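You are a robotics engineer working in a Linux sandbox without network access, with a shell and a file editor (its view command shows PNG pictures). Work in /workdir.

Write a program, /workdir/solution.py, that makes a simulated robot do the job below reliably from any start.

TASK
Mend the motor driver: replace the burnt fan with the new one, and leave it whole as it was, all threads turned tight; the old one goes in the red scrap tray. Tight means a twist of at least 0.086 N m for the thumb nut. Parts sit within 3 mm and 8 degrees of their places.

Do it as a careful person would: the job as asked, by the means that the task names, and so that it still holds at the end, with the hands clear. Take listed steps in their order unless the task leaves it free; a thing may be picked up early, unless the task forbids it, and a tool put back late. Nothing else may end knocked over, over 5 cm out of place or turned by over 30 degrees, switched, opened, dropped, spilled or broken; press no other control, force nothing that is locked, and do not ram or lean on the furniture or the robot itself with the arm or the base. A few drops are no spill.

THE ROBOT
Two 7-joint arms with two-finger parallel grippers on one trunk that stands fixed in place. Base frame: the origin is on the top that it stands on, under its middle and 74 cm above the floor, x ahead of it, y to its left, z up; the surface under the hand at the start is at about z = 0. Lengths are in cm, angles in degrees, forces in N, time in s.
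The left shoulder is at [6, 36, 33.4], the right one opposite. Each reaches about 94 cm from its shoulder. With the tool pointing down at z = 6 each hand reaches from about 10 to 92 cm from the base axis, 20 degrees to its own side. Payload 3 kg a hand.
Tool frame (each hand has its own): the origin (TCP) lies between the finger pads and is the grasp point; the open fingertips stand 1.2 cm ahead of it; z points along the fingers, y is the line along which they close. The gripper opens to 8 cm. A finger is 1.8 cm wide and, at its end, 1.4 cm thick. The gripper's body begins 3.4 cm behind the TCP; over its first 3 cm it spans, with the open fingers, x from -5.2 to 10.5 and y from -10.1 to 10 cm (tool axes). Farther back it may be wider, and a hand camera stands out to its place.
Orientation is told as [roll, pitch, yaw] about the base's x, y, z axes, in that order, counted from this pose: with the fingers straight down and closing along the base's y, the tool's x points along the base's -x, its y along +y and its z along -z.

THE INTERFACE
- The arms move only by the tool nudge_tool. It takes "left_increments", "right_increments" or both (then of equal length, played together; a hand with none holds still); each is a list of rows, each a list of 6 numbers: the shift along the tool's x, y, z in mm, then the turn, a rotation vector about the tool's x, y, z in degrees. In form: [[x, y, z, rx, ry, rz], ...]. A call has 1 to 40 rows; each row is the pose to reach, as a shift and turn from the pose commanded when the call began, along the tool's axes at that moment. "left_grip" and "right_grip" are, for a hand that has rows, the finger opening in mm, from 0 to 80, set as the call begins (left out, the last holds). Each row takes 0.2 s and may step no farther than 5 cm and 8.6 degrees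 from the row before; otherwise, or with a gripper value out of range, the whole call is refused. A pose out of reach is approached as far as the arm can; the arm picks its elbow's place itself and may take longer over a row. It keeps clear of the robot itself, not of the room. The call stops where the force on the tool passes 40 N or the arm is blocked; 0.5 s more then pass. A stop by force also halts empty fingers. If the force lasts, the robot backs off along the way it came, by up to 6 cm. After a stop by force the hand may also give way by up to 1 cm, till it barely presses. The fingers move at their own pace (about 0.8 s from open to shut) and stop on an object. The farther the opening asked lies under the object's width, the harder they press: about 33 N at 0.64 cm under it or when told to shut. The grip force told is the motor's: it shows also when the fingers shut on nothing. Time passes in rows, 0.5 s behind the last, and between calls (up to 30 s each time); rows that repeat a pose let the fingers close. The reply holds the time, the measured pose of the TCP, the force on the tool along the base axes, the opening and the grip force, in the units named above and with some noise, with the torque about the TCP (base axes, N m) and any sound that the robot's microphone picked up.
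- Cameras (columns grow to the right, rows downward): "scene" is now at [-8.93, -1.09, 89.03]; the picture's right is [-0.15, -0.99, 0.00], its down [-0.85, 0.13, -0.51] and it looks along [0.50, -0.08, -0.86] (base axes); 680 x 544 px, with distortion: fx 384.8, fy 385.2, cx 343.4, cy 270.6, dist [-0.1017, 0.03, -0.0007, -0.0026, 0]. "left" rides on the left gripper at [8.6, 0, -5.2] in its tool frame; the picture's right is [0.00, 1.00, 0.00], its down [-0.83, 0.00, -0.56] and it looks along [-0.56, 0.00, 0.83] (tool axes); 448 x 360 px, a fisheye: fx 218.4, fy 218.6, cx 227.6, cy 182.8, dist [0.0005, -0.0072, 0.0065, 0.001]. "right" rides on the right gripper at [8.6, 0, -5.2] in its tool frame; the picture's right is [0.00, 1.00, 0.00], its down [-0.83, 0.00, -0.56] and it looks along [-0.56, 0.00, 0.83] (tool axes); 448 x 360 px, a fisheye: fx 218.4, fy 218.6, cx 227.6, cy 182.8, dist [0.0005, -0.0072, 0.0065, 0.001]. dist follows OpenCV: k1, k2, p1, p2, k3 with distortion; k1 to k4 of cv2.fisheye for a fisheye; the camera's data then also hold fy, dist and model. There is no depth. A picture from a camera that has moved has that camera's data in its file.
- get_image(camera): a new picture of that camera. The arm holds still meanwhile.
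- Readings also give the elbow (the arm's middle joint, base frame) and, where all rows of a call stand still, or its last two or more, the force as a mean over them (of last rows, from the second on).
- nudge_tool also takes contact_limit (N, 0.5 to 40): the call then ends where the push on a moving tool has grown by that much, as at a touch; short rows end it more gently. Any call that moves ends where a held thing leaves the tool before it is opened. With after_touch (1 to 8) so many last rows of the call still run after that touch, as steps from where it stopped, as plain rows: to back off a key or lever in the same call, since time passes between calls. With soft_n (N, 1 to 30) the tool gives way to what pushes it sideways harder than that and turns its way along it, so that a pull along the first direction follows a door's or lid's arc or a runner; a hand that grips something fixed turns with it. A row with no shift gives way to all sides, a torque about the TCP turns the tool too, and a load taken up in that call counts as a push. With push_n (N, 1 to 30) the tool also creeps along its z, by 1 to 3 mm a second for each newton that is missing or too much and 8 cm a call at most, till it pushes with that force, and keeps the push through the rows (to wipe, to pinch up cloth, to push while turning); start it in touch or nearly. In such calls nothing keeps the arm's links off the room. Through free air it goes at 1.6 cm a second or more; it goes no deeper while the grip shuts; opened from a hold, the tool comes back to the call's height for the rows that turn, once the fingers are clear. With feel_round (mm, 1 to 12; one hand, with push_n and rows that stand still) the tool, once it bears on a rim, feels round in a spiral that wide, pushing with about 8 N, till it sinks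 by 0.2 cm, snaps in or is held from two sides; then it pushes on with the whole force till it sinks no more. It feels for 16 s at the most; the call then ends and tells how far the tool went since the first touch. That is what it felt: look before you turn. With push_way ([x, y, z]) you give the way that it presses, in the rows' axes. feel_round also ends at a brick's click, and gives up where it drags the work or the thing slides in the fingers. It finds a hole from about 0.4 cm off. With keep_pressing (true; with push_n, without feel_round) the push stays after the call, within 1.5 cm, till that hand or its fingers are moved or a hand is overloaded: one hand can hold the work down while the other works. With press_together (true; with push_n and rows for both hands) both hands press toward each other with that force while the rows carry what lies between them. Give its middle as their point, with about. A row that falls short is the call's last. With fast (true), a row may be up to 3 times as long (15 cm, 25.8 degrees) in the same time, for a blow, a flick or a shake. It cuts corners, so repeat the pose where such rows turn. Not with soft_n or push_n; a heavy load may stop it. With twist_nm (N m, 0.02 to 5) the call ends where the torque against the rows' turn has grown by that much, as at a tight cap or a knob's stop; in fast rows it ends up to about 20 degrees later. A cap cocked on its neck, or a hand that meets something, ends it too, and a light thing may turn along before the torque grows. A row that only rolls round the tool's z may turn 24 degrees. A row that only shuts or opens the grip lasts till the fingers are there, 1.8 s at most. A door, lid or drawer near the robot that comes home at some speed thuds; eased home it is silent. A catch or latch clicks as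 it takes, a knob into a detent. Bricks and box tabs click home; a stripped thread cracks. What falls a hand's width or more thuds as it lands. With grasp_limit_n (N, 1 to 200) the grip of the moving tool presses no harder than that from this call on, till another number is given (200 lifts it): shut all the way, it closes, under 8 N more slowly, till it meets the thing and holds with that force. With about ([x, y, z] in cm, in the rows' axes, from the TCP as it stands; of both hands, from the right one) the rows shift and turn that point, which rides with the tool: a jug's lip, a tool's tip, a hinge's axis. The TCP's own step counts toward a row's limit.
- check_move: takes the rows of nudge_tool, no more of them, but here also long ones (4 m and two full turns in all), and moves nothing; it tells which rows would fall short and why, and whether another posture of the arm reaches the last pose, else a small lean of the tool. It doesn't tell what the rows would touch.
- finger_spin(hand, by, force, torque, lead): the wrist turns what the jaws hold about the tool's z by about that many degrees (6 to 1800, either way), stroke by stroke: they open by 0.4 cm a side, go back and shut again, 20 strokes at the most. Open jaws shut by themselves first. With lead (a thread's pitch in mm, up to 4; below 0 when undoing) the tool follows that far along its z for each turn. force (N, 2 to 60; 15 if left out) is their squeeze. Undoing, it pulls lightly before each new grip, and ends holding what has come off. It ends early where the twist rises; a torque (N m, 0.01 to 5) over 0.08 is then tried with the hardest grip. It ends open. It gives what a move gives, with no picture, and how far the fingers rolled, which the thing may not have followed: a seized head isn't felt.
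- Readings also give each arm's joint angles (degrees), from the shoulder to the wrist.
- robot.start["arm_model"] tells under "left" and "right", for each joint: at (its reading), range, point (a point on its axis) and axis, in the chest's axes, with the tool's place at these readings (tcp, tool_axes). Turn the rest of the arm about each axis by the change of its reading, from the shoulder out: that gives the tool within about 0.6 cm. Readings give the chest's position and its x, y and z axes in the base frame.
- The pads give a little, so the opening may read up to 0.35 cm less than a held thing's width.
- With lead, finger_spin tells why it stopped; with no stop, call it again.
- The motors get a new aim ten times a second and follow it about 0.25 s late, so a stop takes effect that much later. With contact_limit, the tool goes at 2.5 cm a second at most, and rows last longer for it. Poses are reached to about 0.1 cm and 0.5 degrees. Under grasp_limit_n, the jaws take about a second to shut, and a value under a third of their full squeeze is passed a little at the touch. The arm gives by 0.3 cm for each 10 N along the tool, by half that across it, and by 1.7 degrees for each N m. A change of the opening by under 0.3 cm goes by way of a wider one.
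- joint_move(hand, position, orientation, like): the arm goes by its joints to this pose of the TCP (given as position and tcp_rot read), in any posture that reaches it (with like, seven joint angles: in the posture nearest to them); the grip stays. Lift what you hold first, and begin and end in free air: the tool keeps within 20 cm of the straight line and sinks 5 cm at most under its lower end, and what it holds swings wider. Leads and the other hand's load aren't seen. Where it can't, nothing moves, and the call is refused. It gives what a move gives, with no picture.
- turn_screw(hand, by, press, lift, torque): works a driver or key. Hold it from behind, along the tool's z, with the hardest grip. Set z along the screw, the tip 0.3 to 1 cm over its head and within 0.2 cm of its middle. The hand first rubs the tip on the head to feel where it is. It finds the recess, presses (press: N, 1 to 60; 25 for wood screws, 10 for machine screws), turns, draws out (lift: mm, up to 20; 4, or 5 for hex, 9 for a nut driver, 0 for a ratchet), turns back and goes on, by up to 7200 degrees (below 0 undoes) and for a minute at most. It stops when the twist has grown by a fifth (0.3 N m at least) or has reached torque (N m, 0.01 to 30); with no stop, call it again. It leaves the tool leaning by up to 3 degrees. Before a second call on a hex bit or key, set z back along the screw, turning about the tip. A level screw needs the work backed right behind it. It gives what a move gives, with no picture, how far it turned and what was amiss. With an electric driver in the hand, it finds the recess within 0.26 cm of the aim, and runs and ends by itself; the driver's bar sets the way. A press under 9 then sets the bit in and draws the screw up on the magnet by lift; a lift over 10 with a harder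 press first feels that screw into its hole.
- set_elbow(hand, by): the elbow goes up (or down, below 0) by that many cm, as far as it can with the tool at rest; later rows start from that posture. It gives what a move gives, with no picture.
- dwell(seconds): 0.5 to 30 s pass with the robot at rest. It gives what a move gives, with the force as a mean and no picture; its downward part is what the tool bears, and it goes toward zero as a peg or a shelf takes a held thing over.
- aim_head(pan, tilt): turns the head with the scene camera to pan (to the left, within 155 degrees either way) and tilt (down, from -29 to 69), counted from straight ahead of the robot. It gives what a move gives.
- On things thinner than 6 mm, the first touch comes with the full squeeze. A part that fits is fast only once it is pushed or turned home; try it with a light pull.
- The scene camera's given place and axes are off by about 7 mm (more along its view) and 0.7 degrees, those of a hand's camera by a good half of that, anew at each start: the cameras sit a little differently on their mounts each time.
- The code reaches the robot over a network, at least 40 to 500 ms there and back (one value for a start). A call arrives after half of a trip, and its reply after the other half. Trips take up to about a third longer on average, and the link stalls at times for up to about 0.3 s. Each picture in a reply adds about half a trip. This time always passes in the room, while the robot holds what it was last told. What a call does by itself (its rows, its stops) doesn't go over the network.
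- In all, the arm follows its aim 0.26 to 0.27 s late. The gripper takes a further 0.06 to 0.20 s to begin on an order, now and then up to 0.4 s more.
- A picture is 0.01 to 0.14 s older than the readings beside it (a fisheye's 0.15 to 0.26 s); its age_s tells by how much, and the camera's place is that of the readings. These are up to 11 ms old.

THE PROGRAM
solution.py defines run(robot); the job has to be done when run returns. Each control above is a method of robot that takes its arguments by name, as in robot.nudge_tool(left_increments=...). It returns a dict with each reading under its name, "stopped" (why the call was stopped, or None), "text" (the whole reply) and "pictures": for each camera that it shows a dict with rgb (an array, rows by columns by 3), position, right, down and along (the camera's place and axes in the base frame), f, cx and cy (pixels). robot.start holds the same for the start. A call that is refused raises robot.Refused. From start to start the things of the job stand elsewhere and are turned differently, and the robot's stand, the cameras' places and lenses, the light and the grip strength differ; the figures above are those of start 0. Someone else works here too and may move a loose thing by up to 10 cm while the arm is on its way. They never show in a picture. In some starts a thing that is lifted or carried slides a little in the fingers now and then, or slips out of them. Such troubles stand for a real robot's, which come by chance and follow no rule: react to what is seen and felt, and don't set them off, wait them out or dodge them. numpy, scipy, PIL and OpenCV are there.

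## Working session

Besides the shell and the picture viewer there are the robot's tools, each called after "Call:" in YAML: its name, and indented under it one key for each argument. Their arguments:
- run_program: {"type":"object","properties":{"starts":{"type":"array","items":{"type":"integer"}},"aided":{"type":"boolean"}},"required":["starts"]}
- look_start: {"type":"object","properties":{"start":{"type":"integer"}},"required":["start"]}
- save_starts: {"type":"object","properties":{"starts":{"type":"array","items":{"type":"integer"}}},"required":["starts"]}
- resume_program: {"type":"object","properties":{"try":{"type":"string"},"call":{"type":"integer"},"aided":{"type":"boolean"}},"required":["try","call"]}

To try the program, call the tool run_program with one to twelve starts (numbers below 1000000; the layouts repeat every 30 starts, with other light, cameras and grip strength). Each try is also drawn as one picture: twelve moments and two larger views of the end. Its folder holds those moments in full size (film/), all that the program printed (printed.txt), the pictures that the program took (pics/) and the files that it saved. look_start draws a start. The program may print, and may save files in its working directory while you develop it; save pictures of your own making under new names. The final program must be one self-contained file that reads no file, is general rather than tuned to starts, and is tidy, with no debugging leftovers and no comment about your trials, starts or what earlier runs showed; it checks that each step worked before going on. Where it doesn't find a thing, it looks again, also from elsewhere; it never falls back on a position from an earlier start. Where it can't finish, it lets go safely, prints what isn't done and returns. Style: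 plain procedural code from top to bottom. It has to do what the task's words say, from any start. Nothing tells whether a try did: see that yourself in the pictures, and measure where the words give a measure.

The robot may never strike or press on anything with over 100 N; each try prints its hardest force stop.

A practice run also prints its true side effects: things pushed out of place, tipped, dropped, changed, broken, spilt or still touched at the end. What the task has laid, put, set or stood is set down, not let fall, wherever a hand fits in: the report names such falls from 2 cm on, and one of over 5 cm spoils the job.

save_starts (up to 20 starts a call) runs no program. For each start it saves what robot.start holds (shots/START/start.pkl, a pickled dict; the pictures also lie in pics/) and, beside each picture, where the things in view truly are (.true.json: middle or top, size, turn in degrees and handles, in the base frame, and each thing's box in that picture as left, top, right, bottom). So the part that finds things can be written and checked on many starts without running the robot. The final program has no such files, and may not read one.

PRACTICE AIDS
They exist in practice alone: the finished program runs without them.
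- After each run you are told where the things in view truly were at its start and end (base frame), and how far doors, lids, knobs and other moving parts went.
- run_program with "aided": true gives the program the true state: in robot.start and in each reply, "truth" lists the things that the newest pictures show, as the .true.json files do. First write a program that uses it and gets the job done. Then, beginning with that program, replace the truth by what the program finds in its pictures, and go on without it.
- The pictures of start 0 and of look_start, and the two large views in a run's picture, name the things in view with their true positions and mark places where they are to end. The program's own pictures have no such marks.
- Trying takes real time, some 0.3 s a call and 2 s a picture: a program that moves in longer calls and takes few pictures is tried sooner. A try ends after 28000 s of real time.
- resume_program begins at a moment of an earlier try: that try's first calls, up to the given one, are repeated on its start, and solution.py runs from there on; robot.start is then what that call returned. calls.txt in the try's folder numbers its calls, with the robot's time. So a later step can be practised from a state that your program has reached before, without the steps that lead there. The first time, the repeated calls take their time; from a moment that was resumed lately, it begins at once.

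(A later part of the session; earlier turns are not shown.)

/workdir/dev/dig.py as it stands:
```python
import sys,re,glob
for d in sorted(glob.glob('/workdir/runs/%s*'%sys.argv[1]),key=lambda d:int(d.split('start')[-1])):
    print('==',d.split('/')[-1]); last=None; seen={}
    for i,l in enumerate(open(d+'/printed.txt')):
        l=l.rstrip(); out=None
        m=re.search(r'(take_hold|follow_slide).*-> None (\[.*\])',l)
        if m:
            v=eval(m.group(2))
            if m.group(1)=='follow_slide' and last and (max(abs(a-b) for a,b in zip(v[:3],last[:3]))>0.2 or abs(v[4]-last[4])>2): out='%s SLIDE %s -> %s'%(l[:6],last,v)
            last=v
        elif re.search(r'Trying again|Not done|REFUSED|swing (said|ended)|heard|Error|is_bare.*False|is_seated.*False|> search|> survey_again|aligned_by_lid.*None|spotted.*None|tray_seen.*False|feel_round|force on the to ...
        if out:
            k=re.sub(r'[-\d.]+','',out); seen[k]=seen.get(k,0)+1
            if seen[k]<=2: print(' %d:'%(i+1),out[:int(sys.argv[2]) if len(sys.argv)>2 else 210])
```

Call:
run_program:
  starts: [12,15,16,17,18,19,20,21,22,23,25,26]
  aided: true

```text
start 12: the program ran to its end; ended at 730 s after 266 calls; force stops 0; side effects: none; picture: runs/024_start12/film.png
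truly, at the start (base frame, cm): new fan middle [30.7, 24.0, 1.0], turned 9.0 degrees; dust filter middle [22.1, 6.3, 7.4], turned -90.0 degrees; fan guard middle [22.1, 6.3, 8.3], turned -90.0 degrees; thumb nut middle [20.1, 8.3, 9.5], turned -90.0 degrees; thumb nut middle [24.1, 4.3, 9.5], turned -90.0 degrees; burnt fan middle [21.7, 6.3, 6.0], turned -90.0 degrees; red scrap tray top [21.9, -23.0, 0.4], turned -57.0 degrees; motor driver leaflet middle [48.9, 9.6, 13.3], turned -100.0 degrees; new fan rotor middle [30.6, 24.4, 1.0], turned to -0.0 degrees (shut 0.0, open 360.0); spares tray middle [22.8, 33.4, 0.7], turned -104.0 degrees
truly, at the end (base frame, cm): new fan middle [9.8, 11.3, 1.0], turned 127.0 degrees; dust filter middle [11.7, -6.6, 0.5], turned -31.0 degrees; fan guard middle [12.0, 5.3, 0.5], turned 35.0 degrees; thumb nut middle [27.7, 8.2, 0.7], turned -26.0 degrees; thumb nut middle [25.8, -1.2, 0.7], turned -7.0 degrees; burnt fan middle [25.2, 10.1, 5.4], turned 72.0 degrees; red scrap tray top [21.9, -23.0, 0.4], turned -57.0 degrees
truly, parts that move: new fan rotor turns from 0 (shut) to 360 (open) degrees: -0 at the start, -7.7 to 0.9 on the way, -7.7 at the end; burnt fan rotor turns from 0 (shut) to 360 (open) degrees: -0 at the start, -0 to -0 on the way, -0 at the end

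start 15: the program ran to its end; ended at 724 s after 269 calls; force stops 0; side effects: driver fan burnt was dropped, not set down; picture: runs/024_start15/film.png
truly, at the start (base frame, cm): new fan middle [41.0, 23.9, 1.0], turned -90.0 degrees; dust filter middle [32.1, 1.3, 7.4], turned -90.0 degrees; fan guard middle [32.1, 1.3, 8.3], turned -90.0 degrees; thumb nut middle [30.1, 3.3, 9.5], turned -90.0 degrees; thumb nut middle [34.1, -0.7, 9.5], turned -90.0 degrees; burnt fan middle [31.7, 1.3, 6.0], turned -90.0 degrees; red scrap tray top [29.4, -20.5, 0.4], turned -102.0 degrees; motor driver leaflet middle [58.9, 3.0, 13.3], turned -82.0 degrees; scrap tray middle [29.4, -20.5, 1.5], turned -102.0 degrees; new fan rotor middle [41.4, 23.9, 1.0], turned to 0.0 degrees (shut 0.0, open 360.0); motor driver middle [31.0, 3.8, 4.8], turned -90.0 degrees
truly, at the end (base frame, cm): new fan middle [18.8, -1.0, 2.1], turned 91.0 degrees; dust filter middle [29.2, -33.0, 0.5], turned -41.0 degrees; fan guard middle [47.9, -9.8, 0.5], turned 100.0 degrees; thumb nut middle [42.0, 4.1, 0.7], turned 18.0 degrees; thumb nut middle [31.9, 6.9, 4.3], turned -106.0 degrees; burnt fan middle [19.7, -5.4, 1.0], turned -141.0 degrees; red scrap tray top [29.4, -20.5, 0.4], turned -102.0 degrees
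truly, parts that move: new fan rotor turns from 0 (shut) to 360 (open) degrees: 0 at the start, 0 to 12.2 on the way, 12.2 at the end; burnt fan rotor turns from 0 (shut) to 360 (open) degrees: -0 at the start, -2 to -0 on the way, -2 at the end

start 16: the program ran to its end; ended at 672 s after 239 calls; force stops 0; side effects: none; picture: runs/024_start16/film.png
truly, at the start (base frame, cm): new fan middle [38.9, 19.4, 1.0], turned 125.0 degrees; dust filter middle [27.1, 6.3, 7.4], turned -90.0 degrees; fan guard middle [27.1, 6.3, 8.3], turned -90.0 degrees; thumb nut middle [25.1, 8.3, 9.5], turned -90.0 degrees; thumb nut middle [29.1, 4.3, 9.5], turned -90.0 degrees; burnt fan middle [26.7, 6.3, 6.0], turned -90.0 degrees; red scrap tray top [22.0, -18.4, 0.4], turned -76.0 degrees; motor driver leaflet middle [55.5, 6.9, 13.3], turned -90.0 degrees; new fan rotor middle [38.6, 19.2, 1.0], turned to 0.0 degrees (shut 0.0, open 360.0); spares tray middle [30.8, 37.0, 0.7], turned -88.0 degrees
truly, at the end (base frame, cm): new fan middle [31.3, -18.2, 2.5], turned -3.0 degrees; dust filter middle [27.0, 6.4, 7.5], turned -91.0 degrees; fan guard middle [29.0, 11.1, 5.7], turned 86.0 degrees; thumb nut middle [29.8, 10.3, 4.6], turned -178.0 degrees; thumb nut middle [31.2, 14.1, 4.3], turned 83.0 degrees; burnt fan middle [26.6, 6.4, 6.0], turned -91.0 degrees; red scrap tray top [21.6, -18.5, 0.4], turned -75.0 degrees
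truly, parts that move: new fan rotor turns from 0 (shut) to 360 (open) degrees: 0 at the start, 0 to 29.8 on the way, 29.8 at the end

start 17: the program ran to its end; ended at 756 s after 253 calls; force stops 0; side effects: driver fan burnt was dropped, not set down; picture: runs/024_start17/film.png
truly, at the start (base frame, cm): new fan middle [31.0, 17.8, 1.0], turned 82.0 degrees; dust filter middle [32.1, 1.3, 7.4], turned -90.0 degrees; fan guard middle [32.1, 1.3, 8.3], turned -90.0 degrees; thumb nut middle [30.1, 3.3, 9.5], turned -90.0 degrees; thumb nut middle [34.1, -0.7, 9.5], turned -90.0 degrees; burnt fan middle [31.7, 1.3, 6.0], turned -90.0 degrees; red scrap tray top [31.0, -22.6, 0.4], turned -84.0 degrees; motor driver leaflet middle [51.7, -1.0, 13.3], turned -94.0 degrees; spares tray middle [30.7, 31.7, 0.7], turned -95.0 degrees; new fan rotor middle [30.6, 17.9, 1.0], turned to -0.0 degrees (shut 0.0, open 360.0); scrap tray middle [31.0, -22.6, 1.5], turned -84.0 degrees
truly, at the end (base frame, cm): new fan middle [13.6, 3.1, 1.0], turned -95.0 degrees; dust filter middle [45.8, -24.3, 0.6], turned -55.0 degrees; fan guard middle [14.1, -6.5, 0.5], turned -85.0 degrees; thumb nut middle [33.6, -7.5, 0.8], turned 83.0 degrees; thumb nut middle [21.4, -2.1, 1.0], turned 152.0 degrees; burnt fan middle [39.4, 1.9, 1.0], turned -93.0 degrees; red scrap tray top [30.9, -22.7, 0.4], turned -84.0 degrees
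truly, parts that move: new fan rotor turns from 0 (shut) to 360 (open) degrees: -0 at the start, -0 to 22 on the way, 22 at the end; burnt fan rotor turns from 0 (shut) to 360 (open) degrees: 0 at the start, 0 to 0.7 on the way, 0.7 at the end

start 18: the program ran to its end; ended at 776 s after 256 calls; force stops 1, the hardest at 40 N; side effects: driver fan is still touched; driver fan burnt was dropped, not set down; picture: runs/024_start18/film.png
truly, at the start (base frame, cm): new fan middle [34.8, 32.1, 1.0], turned -148.0 degrees; dust filter middle [27.1, -3.7, 7.4], turned -90.0 degrees; fan guard middle [27.1, -3.7, 8.3], turned -90.0 degrees; thumb nut middle [25.1, -1.7, 9.5], turned -90.0 degrees; thumb nut middle [29.1, -5.7, 9.5], turned -90.0 degrees; burnt fan middle [26.7, -3.7, 6.0], turned -90.0 degrees; red scrap tray top [21.8, -29.5, 0.4], turned -81.0 degrees; motor driver leaflet middle [49.4, -14.7, 13.3], turned -77.0 degrees; new fan rotor middle [35.0, 31.7, 1.0], turned to -0.0 degrees (shut 0.0, open 360.0); scrap tray middle [21.8, -29.5, 1.5], turned -81.0 degrees; spares tray middle [27.4, 26.3, 0.7], turned -61.0 degrees; motor driver middle [26.0, -1.2, 4.8], turned -90.0 degrees
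truly, at the end (base frame, cm): new fan middle [9.6, 76.0, 47.2], turned -90.0 degrees; dust filter middle [24.8, -11.9, 0.5], turned -177.0 degrees; thumb nut middle [26.0, 17.2, 0.7], turned 9.0 degrees; thumb nut middle [24.2, -15.5, 0.9], turned -103.0 degrees; burnt fan middle [29.2, -15.1, 1.5], turned 62.0 degrees; red scrap tray top [21.8, -29.5, 0.4], turned -81.0 degrees; new fan rotor middle [10.0, 76.0, 47.1], turned to -0.3 degrees (shut 0.0, open 360.0)
truly, parts that move: new fan rotor turns from 0 (shut) to 360 (open) degrees: -0 at the start, -7.5 to 13.6 on the way, -0.3 at the end; burnt fan rotor turns from 0 (shut) to 360 (open) degrees: 0 at the start, -0.1 to 0 on the way, -0.1 at the end

start 19: the program ran to its end; ended at 776 s after 265 calls; force stops 0; side effects: none; picture: runs/024_start19/film.png
truly, at the start (base frame, cm): new fan middle [33.2, 23.1, 1.0], turned 160.0 degrees; dust filter middle [32.1, 6.3, 7.4], turned -90.0 degrees; fan guard middle [32.1, 6.3, 8.3], turned -90.0 degrees; thumb nut middle [30.1, 8.3, 9.5], turned -90.0 degrees; thumb nut middle [34.1, 4.3, 9.5], turned -90.0 degrees; burnt fan middle [31.7, 6.3, 6.0], turned -90.0 degrees; red scrap tray top [30.0, -19.8, 0.4], turned -103.0 degrees; motor driver leaflet middle [52.0, -6.0, 13.3], turned -89.0 degrees; spares tray middle [36.0, 34.9, 0.7], turned -86.0 degrees; new fan rotor middle [33.1, 22.7, 1.0], turned to 0.0 degrees (shut 0.0, open 360.0); scrap tray middle [30.0, -19.8, 1.5], turned -103.0 degrees; motor driver middle [31.0, 8.8, 4.8], turned -90.0 degrees
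truly, at the end (base frame, cm): new fan middle [33.9, 25.5, 1.0], turned 173.0 degrees; dust filter middle [38.5, 8.5, 2.2], turned -94.0 degrees; fan guard middle [20.9, 10.0, 0.5], turned -84.0 degrees; thumb nut middle [41.5, 6.1, 0.9], turned 80.0 degrees; thumb nut middle [33.8, -2.3, 0.7], turned -129.0 degrees; burnt fan middle [34.7, 19.6, 1.0], turned 89.0 degrees; red scrap tray top [30.0, -19.8, 0.4], turned -103.0 degrees; new fan rotor middle [33.9, 25.1, 1.0], turned to -3.4 degrees (shut 0.0, open 360.0); burnt fan rotor middle [34.3, 19.6, 1.0], turned to 9.2 degrees (shut 0.0, open 360.0); spares tray middle [36.0, 34.9, 0.7], turned -86.0 degrees; motor driver middle [31.0, 8.9, 4.8], turned -90.0 degrees; motor driver leaflet middle [52.0, -6.0, 13.3], turned -89.0 degrees; scrap tray middle [30.0, -19.8, 1.5], turned -103.0 degrees
truly, parts that move: new fan rotor turns from 0 (shut) to 360 (open) degrees: 0 at the start, -3.4 to 0 on the way, -3.4 at the end; burnt fan rotor turns from 0 (shut) to 360 (open) degrees: 0 at the start, 0 to 9.2 on the way, 9.2 at the end

start 20: the program ran to its end; ended at 864 s after 292 calls; force stops 0; side effects: none; picture: runs/024_start20/film.png
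truly, at the start (base frame, cm): new fan middle [23.3, 20.8, 1.4], turned -72.0 degrees; dust filter middle [27.1, -3.7, 7.4], turned -90.0 degrees; fan guard middle [27.1, -3.7, 8.3], turned -90.0 degrees; thumb nut middle [25.1, -1.7, 9.5], turned -90.0 degrees; thumb nut middle [29.1, -5.7, 9.5], turned -90.0 degrees; burnt fan middle [26.7, -3.7, 6.0], turned -90.0 degrees; red scrap tray top [21.8, -21.7, 0.4], turned -86.0 degrees; motor driver leaflet middle [47.2, -8.9, 13.3], turned -83.0 degrees; scrap tray middle [21.8, -21.7, 1.5], turned -86.0 degrees; motor driver middle [26.0, -1.2, 4.8], turned -90.0 degrees; new fan rotor middle [23.7, 20.9, 1.4], turned to 0.0 degrees (shut 0.0, open 360.0); spares tray middle [23.8, 18.5, 0.7], turned -61.0 degrees
truly, at the end (base frame, cm): new fan middle [36.7, -3.2, 3.4], turned -22.0 degrees; dust filter middle [33.9, -0.1, 0.8], turned 1.0 degrees; fan guard middle [12.7, -8.8, 0.5], turned -93.0 degrees; thumb nut middle [36.5, -6.6, 1.0], turned -84.0 degrees; thumb nut middle [33.0, -4.5, 0.7], turned -94.0 degrees; burnt fan middle [19.4, -7.9, 2.8], turned -90.0 degrees; red scrap tray top [21.8, -21.7, 0.4], turned -86.0 degrees
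truly, parts that move: new fan rotor turns from 0 (shut) to 360 (open) degrees: 0 at the start, 0 to 9.6 on the way, 9.6 at the end; burnt fan rotor turns from 0 (shut) to 360 (open) degrees: -0 at the start, -2.7 to -0 on the way, -2.7 at the end

start 21: the program ran to its end; ended at 770 s after 286 calls; force stops 0; side effects: driver fan burnt was dropped, not set down; picture: runs/024_start21/film.png
truly, at the start (base frame, cm): new fan middle [23.6, 23.5, 1.4], turned -71.0 degrees; dust filter middle [27.1, -3.7, 7.4], turned -90.0 degrees; fan guard middle [27.1, -3.7, 8.3], turned -90.0 degrees; thumb nut middle [25.1, -1.7, 9.5], turned -90.0 degrees; thumb nut middle [29.1, -5.7, 9.5], turned -90.0 degrees; burnt fan middle [26.7, -3.7, 6.0], turned -90.0 degrees; red scrap tray top [30.9, -25.5, 0.4], turned -88.0 degrees; motor driver leaflet middle [52.1, -9.1, 13.3], turned -84.0 degrees; scrap tray middle [30.9, -25.5, 1.5], turned -88.0 degrees; motor driver middle [26.0, -1.2, 4.8], turned -90.0 degrees
truly, at the end (base frame, cm): new fan middle [37.8, 3.8, 1.0], turned -80.0 degrees; dust filter middle [28.0, -12.5, 2.5], turned -31.0 degrees; fan guard middle [38.9, -5.7, 0.5], turned -73.0 degrees; thumb nut middle [40.5, 0.2, 1.1], turned 72.0 degrees; thumb nut middle [21.3, -2.9, 4.3], turned 93.0 degrees; burnt fan middle [35.5, 17.1, 1.0], turned -109.0 degrees; red scrap tray top [30.9, -25.5, 0.4], turned -88.0 degrees
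truly, parts that move: new fan rotor turns from 0 (shut) to 360 (open) degrees: -0 at the start, -0.2 to 2.7 on the way, 2.7 at the end; burnt fan rotor turns from 0 (shut) to 360 (open) degrees: 0 at the start, -0.3 to 1 on the way, 1 at the end

start 22: the program ran to its end; ended at 765 s after 258 calls; force stops 0; side effects: driver fan burnt was dropped, not set down; picture: runs/024_start22/film.png
truly, at the start (base frame, cm): new fan middle [38.3, 11.6, 1.0], turned -127.0 degrees; dust filter middle [27.1, 6.3, 7.4], turned -90.0 degrees; fan guard middle [27.1, 6.3, 8.3], turned -90.0 degrees; thumb nut middle [25.1, 8.3, 9.5], turned -90.0 degrees; thumb nut middle [29.1, 4.3, 9.5], turned -90.0 degrees; burnt fan middle [26.7, 6.3, 6.0], turned -90.0 degrees; red scrap tray top [31.0, -22.0, 0.4], turned -70.0 degrees; motor driver leaflet middle [56.1, 6.3, 13.3], turned -89.0 degrees; new fan rotor middle [38.6, 11.3, 1.0], turned to -0.0 degrees (shut 0.0, open 360.0); scrap tray middle [31.0, -22.0, 1.5], turned -70.0 degrees
truly, at the end (base frame, cm): new fan middle [35.2, 14.4, 1.0], turned -42.0 degrees; dust filter middle [18.5, 6.4, 1.7], turned -90.0 degrees; fan guard middle [26.5, -2.4, 1.3], turned 172.0 degrees; thumb nut middle [25.7, -1.3, 0.7], turned -75.0 degrees; thumb nut middle [46.4, -15.6, 1.0], turned -109.0 degrees; burnt fan middle [26.8, -8.9, 1.0], turned 98.0 degrees; red scrap tray top [31.0, -22.0, 0.4], turned -70.0 degrees
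truly, parts that move: new fan rotor turns from 0 (shut) to 360 (open) degrees: -0 at the start, -2.1 to -0 on the way, -1.2 at the end; burnt fan rotor turns from 0 (shut) to 360 (open) degrees: 0 at the start, -0.1 to 0 on the way, -0.1 at the end

start 23: the program ran to its end; ended at 642 s after 240 calls; force stops 0; side effects: none; picture: runs/024_start23/film.png
truly, at the start (base frame, cm): new fan middle [18.1, 13.0, 1.0], turned -82.0 degrees; dust filter middle [32.1, 1.3, 7.4], turned -90.0 degrees; fan guard middle [32.1, 1.3, 8.3], turned -90.0 degrees; thumb nut middle [30.1, 3.3, 9.5], turned -90.0 degrees; thumb nut middle [34.1, -0.7, 9.5], turned -90.0 degrees; burnt fan middle [31.7, 1.3, 6.0], turned -90.0 degrees; red scrap tray top [30.7, -18.5, 0.4], turned -56.0 degrees; motor driver leaflet middle [54.4, -9.4, 13.3], turned -91.0 degrees; spares tray middle [31.0, 31.7, 0.7], turned -99.0 degrees
truly, at the end (base frame, cm): new fan middle [8.6, 15.1, 1.0], turned -85.0 degrees; dust filter middle [19.0, 29.3, 0.5], turned -177.0 degrees; fan guard middle [40.0, 1.8, 0.5], turned 2.0 degrees; thumb nut middle [15.5, -9.8, 0.8], turned 124.0 degrees; thumb nut middle [15.5, -2.8, 1.0], turned -86.0 degrees; burnt fan middle [24.8, 22.6, 1.0], turned -151.0 degrees; red scrap tray top [30.7, -18.5, 0.4], turned -56.0 degrees; new fan rotor middle [9.0, 15.1, 1.0], turned to 0.7 degrees (shut 0.0, open 360.0); burnt fan rotor middle [25.0, 22.2, 1.0], turned to 0.5 degrees (shut 0.0, open 360.0); motor driver middle [31.0, 3.9, 4.8], turned -90.0 degrees; spares tray middle [31.0, 31.7, 0.7], turned -99.0 degrees; scrap tray middle [30.7, -18.5, 1.5], turned -56.0 degrees; motor driver leaflet middle [54.4, -9.4,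 13.3], turned -91.0 degrees
truly, parts that move: new fan rotor turns from 0 (shut) to 360 (open) degrees: -0 at the start, -0 to 0.7 on the way, 0.7 at the end; burnt fan rotor turns from 0 (shut) to 360 (open) degrees: 0 at the start, 0 to 0.5 on the way, 0.5 at the end

start 25: the program ran to its end; ended at 814 s after 253 calls; force stops 0; side effects: driver fan burnt was dropped, not set down; picture: runs/024_start25/film.png
truly, at the start (base frame, cm): new fan middle [35.9, 12.4, 1.0], turned 93.0 degrees; dust filter middle [32.1, -3.7, 7.4], turned -90.0 degrees; fan guard middle [32.1, -3.7, 8.3], turned -90.0 degrees; thumb nut middle [30.1, -1.7, 9.5], turned -90.0 degrees; thumb nut middle [34.1, -5.7, 9.5], turned -90.0 degrees; burnt fan middle [31.7, -3.7, 6.0], turned -90.0 degrees; red scrap tray top [28.9, -24.7, 0.4], turned -72.0 degrees; motor driver leaflet middle [54.5, 2.1, 13.3], turned -80.0 degrees; scrap tray middle [28.9, -24.7, 1.5], turned -72.0 degrees; motor driver middle [31.0, -1.2, 4.8], turned -90.0 degrees; new fan rotor middle [35.5, 12.4, 1.0], turned to 0.0 degrees (shut 0.0, open 360.0)
truly, at the end (base frame, cm): new fan middle [26.1, -16.7, 3.0], turned 21.0 degrees; dust filter middle [29.6, -13.2, 0.5], turned 19.0 degrees; fan guard middle [23.1, 0.0, 0.5], turned -86.0 degrees; thumb nut middle [37.5, -23.4, 0.7], turned -72.0 degrees; burnt fan middle [17.3, -1.6, 1.0], turned 94.0 degrees; red scrap tray top [29.0, -24.8, 0.4], turned -72.0 degrees
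truly, parts that move: new fan rotor turns from 0 (shut) to 360 (open) degrees: 0 at the start, 0 to 11.6 on the way, 0.6 at the end; burnt fan rotor turns from 0 (shut) to 360 (open) degrees: 0 at the start, 0 to 0.6 on the way, 0.6 at the end

start 26: the program ran to its end; ended at 741 s after 269 calls; force stops 0; side effects: driver fan burnt was dropped, not set down; picture: runs/024_start26/film.png
truly, at the start (base frame, cm): new fan middle [31.7, 29.7, 1.4], turned -163.0 degrees; dust filter middle [32.1, 1.3, 7.4], turned -90.0 degrees; fan guard middle [32.1, 1.3, 8.3], turned -90.0 degrees; thumb nut middle [30.1, 3.3, 9.5], turned -90.0 degrees; thumb nut middle [34.1, -0.7, 9.5], turned -90.0 degrees; burnt fan middle [31.7, 1.3, 6.0], turned -90.0 degrees; red scrap tray top [28.2, -23.9, 0.4], turned -95.0 degrees; motor driver leaflet middle [52.6, 8.7, 13.3], turned -85.0 degrees
truly, at the end (base frame, cm): 
truly, parts that move: new fan rotor turns from 0 (shut) to 360 (open) degrees: 0 at the start, -6.4 to 0 on the way, -6.4 at the end; burnt fan rotor turns from 0 (shut) to 360 (open) degrees: 0 at the start, 0 to 0 on the way, 0 at the end
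```

```bash
cd /workdir; for d in runs/024_*; do echo "== $d"; grep -h "DROP\|LANDED\|SETBACK" $d/printed.txt | awk '{ if ($2=="DROP") {printf "%s ", $0} else print $0 }' | sed 's/  */ /g; s/^ *[0-9]* DROP//; s/[0-9]* LANDED [a-z]* *[a-z]* *(/ -> (/' | cut -c1-150; done; cat /tmp/plan1.txt | grep -c . ; grep FAIL /tmp/plan1.txt | cut -c1-400
```

```text
== runs/024_start12
 near nut stack [24.74,8.27,11.5,-119.81,0.0,0.0]  -> ([27.7, 8.2, 0.7], -26.0, 0, [0.0, 1.4])
 far nut lid [25.82,1.37,11.8,-80.29,0.0,0.0]  -> ([25.8, -1.2, 0.7], -7.0, 180, [0.0, 1.4])
 guard stack [18.95,6.58,11.5,-161.37,0.0,-0.0]  -> ([12.2, 5.5, 0.5], 33.0, 180, [0.0, 0.9])
 filter leaned [17.54,-6.36,10.19,6.7,63.54,-0.0]  -> ([11.7, -6.6, 0.5], -31.0, 0, [0.0, 0.9])
 burnt fan stack [24.79,9.7,11.5,162.58,0.0,-0.0]  -> ([25.2, 10.1, 5.4], 72.0, 19, [3.6, 7.2])
 new fan lid [14.49,4.81,11.8,20.46,-0.0,0.0]  -> ([9.8, 11.3, 1.0], 127.0, 180, [0.0, 2.0])
== runs/024_start15
 near nut leaned [43.39,0.08,9.63,-68.55,42.66,-0.0]  -> ([42.0, 4.1, 0.7], 18.0, 180, [0.0, 1.4])
 far nut stack [31.98,4.1,11.5,15.5,0.0,-0.0]  -> ([31.9, 6.9, 4.3], -106.0, 180, [3.6, 5.0])
 guard leaned [39.82,-10.88,12.57,-173.98,48.62,0.0]  -> ([47.9, -9.8, 0.5], 100.0, 180, [0.0, 0.9])
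 filter tray [26.84,-27.49,11.5,-173.18,-0.0,0.0]  -> ([29.2, -33.0, 0.5], -41.0, 180, [0.0, 0.9])
 burnt fan leaned [25.3,-8.44,11.84,-22.81,55.21,-0.0]  -> ([19.7, -5.3, 1.0], -140.0, 0, [0.0, 2.0])
 new fan lid [25.38,6.55,11.8,-71.66,-0.0,-0.0]  -> ([18.8, -1.0, 2.1], 91.0, 152, [0.0, 4.1])
== runs/024_start16
 near nut stack [28.22,9.49,11.5,15.31,-0.0,0.0]  -> ([29.0, 10.2, 4.6], -178.0, 90, [3.3, 6.0])
 far nut lid [31.1,14.06,11.8,175.76,-0.0,-0.0]  -> ([31.2, 14.0, 4.3], 83.0, 0, [3.6, 5.0])
 guard stack [28.35,8.7,11.5,-176.66,-0.0,-0.0]  -> ([29.0, 11.1, 5.7], 86.0, 45, [3.6, 7.8])
 554 SETBACK the driver's place can't be measured
 569 SETBACK the driver's place can't be measured
 new fan leaned [31.1,-11.82,9.75,52.18,44.5,0.0]  -> ([31.3, -18.2, 2.5], -3.0, 90, [0.0, 5.0])
== runs/024_start17
 near nut lid [33.57,-4.34,11.8,7.29,-0.0,-0.0]  -> ([33.6, -7.5, 0.8], 83.0, 35, [-0.5, 2.2])
 far nut stack [28.68,-0.43,11.5,-13.99,-0.0,-0.0]  -> ([21.4, -2.1, 1.0], 152.0, 90, [-0.3, 2.4])
 guard leaned [17.37,-6.42,10.77,3.7,35.04,0.0]  -> ([14.1, -6.5, 0.5], -85.0, 0, [0.0, 0.9])
 filter tray [38.39,-24.75,11.5,12.75,0.0,0.0]  -> ([45.8, -24.3, 0.6], -55.0, 177, [0.0, 1.2])
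 burnt fan stack [35.75,3.83,11.5,-21.83,-0.0,-0.0]  -> ([39.4, 1.9, 1.0], -93.0, 180, [0.0, 2.0])
 new fan lid [25.99,3.13,11.8,27.35,0.0,-0.0]  -> ([13.6, 3.1, 1.0], -95.0, 180, [0.0, 2.0])
== runs/024_start18
 near nut lid [25.91,6.73,11.8,-97.23,-0.0,-0.0]  -> ([26.0, 17.2, 0.7], 9.0, 180, [0.0, 1.4])
 far nut lid [23.61,-9.01,11.8,-173.73,-0.0,0.0]  -> ([23.9, -15.6, 0.8], -97.0, 35, [-0.5, 2.2])
 guard leaned [41.08,8.17,10.93,79.75,56.02,0.0]  -> ([40.7, 0.5, 0.8], -105.0, 0, [0.3, 1.2])
 filter stack [26.85,-6.37,11.5,-69.95,-0.0,-0.0]  -> ([24.8, -11.9, 0.5], -177.0, 0, [0.0, 0.9])
 burnt fan stack [25.72,-7.64,11.5,26.88,0.0,-0.0]  -> ([29.2, -15.1, 1.5], 62.0, 169, [0.0, 3.1])
 743 SETBACK the left arm was stopped on its way
  -> ([10.1, 75.1, 13.1], 0.0, 5, [11.9, 14.3])
== runs/024_start19
 near nut lid [36.54,6.11,11.8,-11.33,-0.0,-0.0]  -> ([41.5, 6.1, 0.9], 80.0, 44, [-0.5, 2.3])
 far nut lid [34.6,0.9,11.8,24.95,0.0,-0.0]  -> ([33.8, -2.3, 0.7], -129.0, 180, [0.0, 1.4])
 guard lid [25.95,10.88,11.8,2.17,-0.0,-0.0]  -> ([20.9, 10.0, 0.5], -84.0, 180, [0.0, 0.9])
 filter stack [35.32,9.66,11.5,-0.8,-0.0,-0.0]  -> ([38.5, 8.5, 2.2], -94.0, 43, [0.0, 4.4])
 burnt fan stack [31.45,9.74,11.5,161.15,0.0,0.0]  -> ([33.8, 19.1, 2.3], 87.0, 37, [0.0, 4.6])
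 769 SETBACK the new fan has been moved
  -> ([33.9, 25.5, 1.0], 173.0, 0, [0.0, 2.0])
== runs/024_start20
 near nut stack [30.05,-3.57,11.5,-27.11,0.0,-0.0]  -> ([36.5, -6.3, 1.0], -82.0, 90, [-0.3, 2.2])
 far nut stack [29.88,-4.37,11.5,-174.23,-0.0,-0.0]  -> ([33.0, -4.4, 0.7], -91.0, 180, [0.0, 1.4])
 guard lid [20.17,-5.87,11.8,9.76,0.0,0.0]  -> ([14.7, -8.1, 0.5], -64.0, 180, [0.0, 0.9])
 filter stack [29.7,-1.57,11.5,-64.74,0.0,-0.0]  -> ([33.9, -0.1, 0.8], 1.0, 172, [0.0, 1.6])
 burnt fan stack [27.91,-5.51,11.5,-0.22,0.0,0.0]  -> ([19.4, -7.9, 2.8], -90.0, 131, [0.0, 5.7])
 new fan lid [30.64,-2.03,11.8,-72.3,0.0,-0.0]  -> ([36.7, -3.2, 3.4], -22.0, 126, [0.0, 6.8])
== runs/024_start21
 near nut lid [31.77,0.58,11.8,25.24,0.0,-0.0]  -> ([40.5, 0.4, 1.1], 73.0, 151, [-0.2, 2.4])
 far nut lid [21.37,-2.91,11.8,4.45,-0.0,-0.0]  -> ([21.3, -2.9, 4.3], 93.0, 0, [3.6, 5.0])
 guard lid [31.43,-6.9,11.8,29.26,0.0,-0.0]  -> ([38.9, -5.7, 0.5], -73.0, 180, [0.0, 0.9])
 filter lid [23.47,-10.56,11.8,-150.81,-0.0,0.0]  -> ([28.0, -12.5, 2.5], -31.0, 90, [0.0, 5.0])
 burnt fan leaned [38.68,19.85,9.01,-8.07,37.08,0.0]  -> ([35.5, 17.1, 1.0], -109.0, 0, [0.0, 2.0])
 new fan lid [32.37,0.89,11.8,5.67,0.0,-0.0]  -> ([37.8, 3.8, 1.0], -80.0, 180, [0.0, 2.0])
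== runs/024_start22
 near nut lid [25.34,0.76,11.8,-13.92,-0.0,-0.0]  -> ([25.7, -1.3, 0.7], -75.0, 180, [0.0, 1.4])
 far nut tray [38.08,-23.02,11.5,4.02,-0.0,-0.0]  -> ([46.4, -15.6, 1.0], -109.0, 90, [0.0, 2.1])
 guard stack [26.5,2.44,11.5,-62.94,-0.0,-0.0]  -> ([26.4, -2.3, 1.4], 170.0, 15, [0.0, 2.7])
 filter stack [23.33,5.6,11.5,6.35,0.0,-0.0]  -> ([18.5, 6.4, 1.7], -90.0, 33, [0.0, 3.5])
 burnt fan lid [28.16,1.57,11.8,-21.2,-0.0,-0.0]  -> ([26.8, -8.9, 1.0], 98.0, 180, [0.0, 2.0])
 new fan leaned [37.4,17.84,9.3,46.79,53.23,-0.0]  -> ([35.2, 14.4, 1.0], -42.0, 0, [0.0, 2.0])
== runs/024_start23
 near nut leaned [15.05,-9.83,9.18,33.46,39.76,0.0]  -> ([15.5, -9.8, 0.8], 124.0, 35, [-0.5, 2.2])
 far nut lid [25.49,-2.23,11.8,-97.39,-0.0,0.0]  -> ([15.5, -2.8, 1.0], -86.0, 90, [-0.3, 2.3])
 guard stack [36.14,2.55,11.5,-118.03,-0.0,0.0]  -> ([40.0, 1.8, 0.5], 2.0, 180, [0.0, 0.9])
 filter leaned [24.24,17.37,12.27,-66.32,60.58,-0.0]  -> ([19.0, 29.3, 0.5], -177.0, 180, [0.0, 0.9])
 burnt fan leaned [32.48,17.16,10.11,45.48,63.16,0.0]  -> ([24.8, 22.6, 1.0], -151.0, 0, [0.0, 2.0])
 637 SETBACK the new fan has been moved
  -> ([8.6, 15.1, 1.0], -85.0, 0, [0.0, 2.0])
== runs/024_start25
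 near nut tray [21.89,-25.73,11.5,-144.35,-0.0,0.0]  -> ([6.6, -31.6, 1.0], -56.0, 90, [-0.4, 2.5])
 far nut tray [35.36,-24.05,11.5,-158.58,0.0,0.0]  -> ([37.5, -23.4, 0.7], -72.0, 180, [0.0, 1.4])
 guard stack [29.34,-3.7,11.5,-24.92,-0.0,-0.0]  -> ([22.8, 0.0, 0.5], -90.0, 180, [0.0, 0.9])
 filter lid [28.72,-8.69,11.8,-176.88,0.0,0.0]  -> ([29.5, -13.3, 0.5], 19.0, 0, [0.0, 0.9])
 burnt fan lid [24.71,-1.17,11.8,-155.36,-0.0,0.0]  -> ([17.3, -1.6, 1.0], 94.0, 180, [0.0, 2.0])
 new fan lid [27.96,-8.14,11.8,7.19,-0.0,-0.0]  -> ([26.1, -16.7, 3.0], 21.0, 90, [-0.2, 6.1])
== runs/024_start26
 near nut stack [34.71,1.9,11.5,0.27,-0.0,-0.0]  -> ([42.9, 1.3, 0.8], 107.0, 36, [-0.5, 2.2])
 far nut lid [29.83,-4.22,11.8,-75.11,-0.0,-0.0]  -> ([30.3, -7.3, 0.7], -4.0, 180, [0.0, 1.4])
 guard stack [30.39,0.51,11.5,172.08,0.0,0.0]  -> ([22.7, -2.5, 0.5], 94.0, 0, [0.0, 0.9])
 filter stack [28.35,3.75,11.5,-77.18,-0.0,-0.0]  -> ([23.0, 3.4, 0.5], -7.0, 180, [0.0, 0.9])
 burnt fan lid [32.12,12.9,11.8,-104.79,-0.0,0.0]  -> ([32.8, 14.9, 2.5], 160.0, 33, [-0.4, 5.3])
 new fan lid [27.55,-4.49,11.8,6.99,0.0,-0.0] 733 LANDED new fan None
30
10 [34,-20,0][14,-8,0][28,14,-90][12,-16,0][25,-22,9] cpu 15 | r y-0 l0>l y-0 l0 | r y90 l0>l y-0 l0 | l y-90 l0 | r y-90 l0>l y-0 l0 | FAIL [35, 25, -83] ['l y90 l0'] no way left [27. -2. 14. 90.  0.  0.] | r y-90 l0 j3=25>l y-0 l0 | l y90 l0
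```

```bash
cd /workdir && python3 dev/dig.py 024 170 | grep -v "heard: thud" | head -70
```

```text
== 024_start12
 147:  609 REFUSED left [10.2,-7.1,14.0,180.0,0.0,0.0] [ 84. 2. 0. 150. 0. 28. -96.]
 149:  611 REFUSED left [10.2,-7.1,14.0,180.0,0.0,0.0] [ 84. 2. 0. 150. 0. 28. -96.]
== 024_start15
== 024_start16
 118:  542 aligned_by_lid pic [27.03,6.36,-0.0,-0.38,0.0,0.0] -> None
 121:  546 aligned_by_lid pic [27.05,6.34,-0.0,-0.34,-0.0,-0.0] -> None
 161:  590 REFUSED left [32.22,-10.38,19.0,-127.82,-44.4,0.0] [ 51. 10. 0. 133. 66. 48. -128.]
 163:  590 REFUSED left [32.22,-10.38,25.0,-127.82,-44.4,0.0] [ 50. 3. 0. 133. 60. 52. -120.]
== 024_start17
== 024_start18
 114:  530 REFUSED left [16.2,-5.19,11.76,-79.44,64.63,0.0] [ 77. 39. 0. 101. -2. 105. -1.]
 116:  530 REFUSED left [16.2,-5.19,15.0,-79.44,64.63,0.0] [ 77. 36. 0. 101. -2. 108. -2.]
 217:  743 swing ended the left arm was stopped on its way at [20.37,8.97,12.03,32.8,-0.2,46.4] j3 -0 gap 4.94 F[1.5, 1.1, 0.9] T0.27 stops so far: 1, the hardest at 40 N / sto
 222:  747 swing said stops so far: 1, the hardest at 40 N
 223:  752 swing said stops so far: 1, the hardest at 40 N
== 024_start19
== 024_start20
== 024_start21
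== 024_start22
== 024_start23
== 024_start25
== 024_start26
```

```bash
cd /workdir && cat build.sh && wc -l src/*.py && cat src/1_head.py
```

```text
#!/bin/sh
cd /workdir
cat src/[0-9]_*.py > solution.py
[ "$1" = final ] || cat dev/log.py >> solution.py
[ -n "$2" ] && cat "$2" >> solution.py
python3 -m py_compile solution.py && python3 -m pyflakes solution.py 2>/dev/null; wc -l solution.py
  210 src/1_head.py
  174 src/2_vision.py
  279 src/3_room.py
  241 src/4_look.py
  417 src/5_job.py
 1321 total
"""Replace the burnt fan of the motor driver and leave the driver whole.

Lengths are in cm and angles in degrees. Poses are 4 x 4 matrices in the base frame.
A part's pose lies in the middle of its underside; a fan's plug points along its -x.
The driver's pose lies on the table, under the middle of its fan stack.
A hand's pose lies in the TCP, with z up along the wrist and the camera on its -x side.
"""
import heapq
import itertools

import cv2
import numpy as np
from numpy.linalg import inv, norm
from scipy.spatial.transform import Rotation


class Setback(Exception):
    """A step did not work out and has to be begun again."""


class NoWay(Setback):
    """An arm has no clear way to a pose."""


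# ---------------------------------------------------------------- geometry

def frame(x=0.0, y=0.0, z=0.0, yaw=0.0, pitch=0.0, roll=0.0):
    pose = np.eye(4)
    pose[:3, :3] = Rotation.from_euler("ZYX", [yaw, pitch, roll], degrees=True).as_matrix()
    pose[:3, 3] = x, y, z
    return pose


def apply(pose, points):
    return np.asarray(points, float) @ pose[:3, :3].T + pose[:3, 3]


def raised(pose, by):
    return frame(z=by) @ pose


def at_height(pose, z):
    return raised(pose, z - pose[2, 3])


def unshifted(pose):
    return frame(*-pose[:3, 3]) @ pose


def wrapped(angle):
    return (angle + 180) % 360 - 180


def yaw_of(pose):
    return np.degrees(np.arctan2(-pose[0, 1], pose[1, 1]))


def pitch_of(pose):
    return np.degrees(np.arctan2(-pose[2, 0], pose[2, 2]))


def tilt_of(pose):
    return np.degrees(np.arccos(np.clip(pose[2, 2], -1, 1)))


def apart(a, b):
    """Level distance between two poses."""
    return norm(a[:2, 3] - b[:2, 3])


def turn_between(a, b):
    return np.degrees(Rotation.from_matrix(a[:3, :3].T @ b[:3, :3]).magnitude())


def lattice(*axes):
    return np.stack(np.meshgrid(*axes, indexing="ij"), -1).reshape(-1, len(axes)).astype(float)


def steps(half, step):
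    count = int(round(half / step))
    return np.arange(-count, count + 1) * step


# ---------------------------------------------------------------- the things of the job

STUDS = {"near nut": (-2, 2), "far nut": (2, -2)}
FANS = ("burnt fan", "new fan")
SEAT = {"burnt fan": 5.0, "new fan": 5.0, "filter": 7.0, "guard": 7.9, "near nut": 8.8, "far nut": 8.8}
HEIGHT = {"burnt fan": 2.0, "new fan": 2.0, "filter": 0.9, "guard": 0.9, "near nut": 1.4, "far nut": 1.4}
WIDTH = {name: 2.0 if name in STUDS else 5.0 for name in SEAT}
TRAYS = {"scrap tray": (6.25, 7.0, 3.0), "spares tray": (6.25, 6.25, 1.4)}   # half sizes and height
TRAY_FLOOR = 0.4
LID = 3.55
STUD_TIP = 9.6
PITCH = 0.07
SNUG, TIGHT = 0.12, 0.15   # twists in N m: where the quick turning of a nut ends, and what it must then bear

readings = {}     # the robot's latest readings
places = {}       # pose of each thing that stands or lies free
leads = {}        # for each part that has gone missing, where it was last
mounted = []      # parts that sit on the driver
tightened = []    # nuts that have been put back and have borne the twist
held = {}         # name, hand and pose in the hand of the part that is being carried
cameras = {}      # each hand camera's pose in its hand, and the correction of the scene camera's pose
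calibrated = {}   # for each calibrated hand camera, its view of the lettering on the driver's lid


def seat(name):
    return places["driver"] @ frame(*STUDS.get(name, (0, 0)), SEAT[name])


def stack_top():
    return max((SEAT[name] + HEIGHT[name] for name in mounted), default=SEAT["new fan"])


# ---------------------------------------------------------------- what they look like
# A shape is a list of edge points: place (3), outward normal (3), the colour weights by which the
# inside exceeds the outside (3), and the depth and inset of the wall below the edge (2).

LIGHT = np.array([1, 1, 1]) / 3
YELLOW = np.array([0.5, 0.5, -1])
BLUE = np.array([-1, 0, 1])
RED = np.array([1, -1, 0])


def edge_points(xy, normals, z, colour, wall=(0, 0)):
    n = len(xy)
    return np.c_[xy, np.zeros(n) + z, normals, np.zeros(n), np.tile(np.r_[colour, wall], (n, 1))]


def circle(x, y, z, radius, count, colour, wall=(0, 0)):
    angle = (np.arange(count) + 0.5) * 2 * np.pi / count
    out = np.c_[np.cos(angle), np.sin(angle)]
    return edge_points(out * radius + [x, y], out, z, colour, wall)


def rectangle(x, y, z, half_x, half_y, count, colour, wall=(0, 0)):
    along, one = np.linspace(-0.85, 0.85, count), np.ones(count)
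    xy = np.r_[np.c_[one, along], np.c_[-one, along], np.c_[along, one], np.c_[along, -one]]
    normals = np.repeat([[1, 0], [-1, 0], [0, 1], [0, -1]], count, 0)
    return edge_points(xy * [half_x, half_y] + [x, y], normals, z, colour, wall)


def corner_holes(z, colour):
    return np.vstack([circle(x, y, z, 0.23, 12, colour) for x, y in lattice([-2, 2], [-2, 2])])


def fan_shape(label):
    return np.r_[rectangle(0, 0, 2, 2.5, 2.5, 12, -LIGHT / 0.35, (2, 0)), circle(0, 0, 2, 1.03, 36, label)]


def fan_face():
    """The opening, the holes and the four struts of a fan."""
    along = np.array([-1.9, -1.7, -1.5, 1.5, 1.7, 1.9])
    struts = [edge_points(np.c_[along, 0 * along + 0.11 * side], np.tile([0, side], (6, 1)), 2, LIGHT / 0.15)
              for side in (-1, 1)]
    crossed = [strut[:, [1, 0, 2, 4, 3, 5, 6, 7, 8, 9, 10]] for strut in struts]
    return np.vstack([circle(0, 0, 2, 2.3, 28, -LIGHT / 0.15), corner_holes(2, -LIGHT / 0.15)] + struts + crossed)


def driver_shape():
    box = rectangle(-0.82, 2.515, 3.45, 4.96, 7.44, 24, BLUE / 0.2, (3.4, 0))
    box[box[:, 3] < 0, 9] = 2.0
    return box


def leaflet_shape():
    """The foot, the sides and the dark panel of the leaflet, whose pose lies in the middle of its foot."""
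    across, up = np.linspace(-20, 20, 21), np.linspace(0.4, 9.5, 12)
    foot = edge_points(np.c_[0 * across + 0.1, across], np.tile([-1, 0], (21, 1)), 0, LIGHT / 0.25)
    sides = [edge_points(np.c_[up, 0 * up + 21 * side], np.tile([0, side], (12, 1)), 0, LIGHT / 0.25)
             for side in (-1, 1)]
    shape = np.vstack([foot, rectangle(3.4, -12.2, 0, 2.2, 6.9, 6, -LIGHT / 0.6)] + sides)
    shape[:, 2] = shape[:, 0] * 26.5 / 13.6
    return shape


SHAPES = {
    "driver": driver_shape(),
    "leaflet": leaflet_shape(),
    "scrap tray": rectangle(0, 0, 2.9, 6.25, 7, 14, RED / 0.3, (2.75, 0.45)),
    "spares tray": rectangle(0, 0, 1.3, 6.22, 6.22, 14, BLUE / 0.35, (1.25, 0.5)),
    "new fan": fan_shape(LIGHT / 0.6),
    "burnt fan": fan_shape(-BLUE / 0.25),
    "filter": np.r_[circle(0, 0, 0.9, 2.13, 56, BLUE / 0.6 - LIGHT / 0.8),
                    rectangle(0, 0, 0.9, 2.49, 2.49, 10, LIGHT / 0.3)],
    "guard": rectangle(0, 0, 0.9, 2.495, 2.495, 14, YELLOW / 0.5, (0.86, 0)),
    **dict.fromkeys(STUDS, circle(0, 0, 1.4, 0.99, 40, YELLOW / 0.35, (0.9, 0))),
}
DETAILS = {   # what only a hand's camera resolves
    "filter": corner_holes(0.9, -LIGHT / 0.35),
    "guard": np.r_[corner_holes(0.9, -LIGHT / 0.3), circle(0, 0, 0.9, 2.235, 36, -LIGHT / 0.25)],
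    **dict.fromkeys(FANS, fan_face()),
    **dict.fromkeys(STUDS, circle(0, 0, 1.4, 0.207, 12, -LIGHT / 0.2)),
}


def shape_in(pic, name):
    close = pic["model"] == "fisheye" and name in DETAILS
    return np.r_[SHAPES[name], DETAILS[name]] if close else SHAPES[name]


def stack_shape():
    """Guard and nuts as they sit on the whole driver."""
    guard = np.r_[SHAPES["guard"], DETAILS["guard"]]
    guard = guard[guard[:, 0] * guard[:, 1] > 0]
    guard[:, 2] += SEAT["guard"]
    return np.vstack([guard] + [circle(x, y, 10.2, 0.207, 16, -LIGHT / 0.25) for x, y in STUDS.values()])
```

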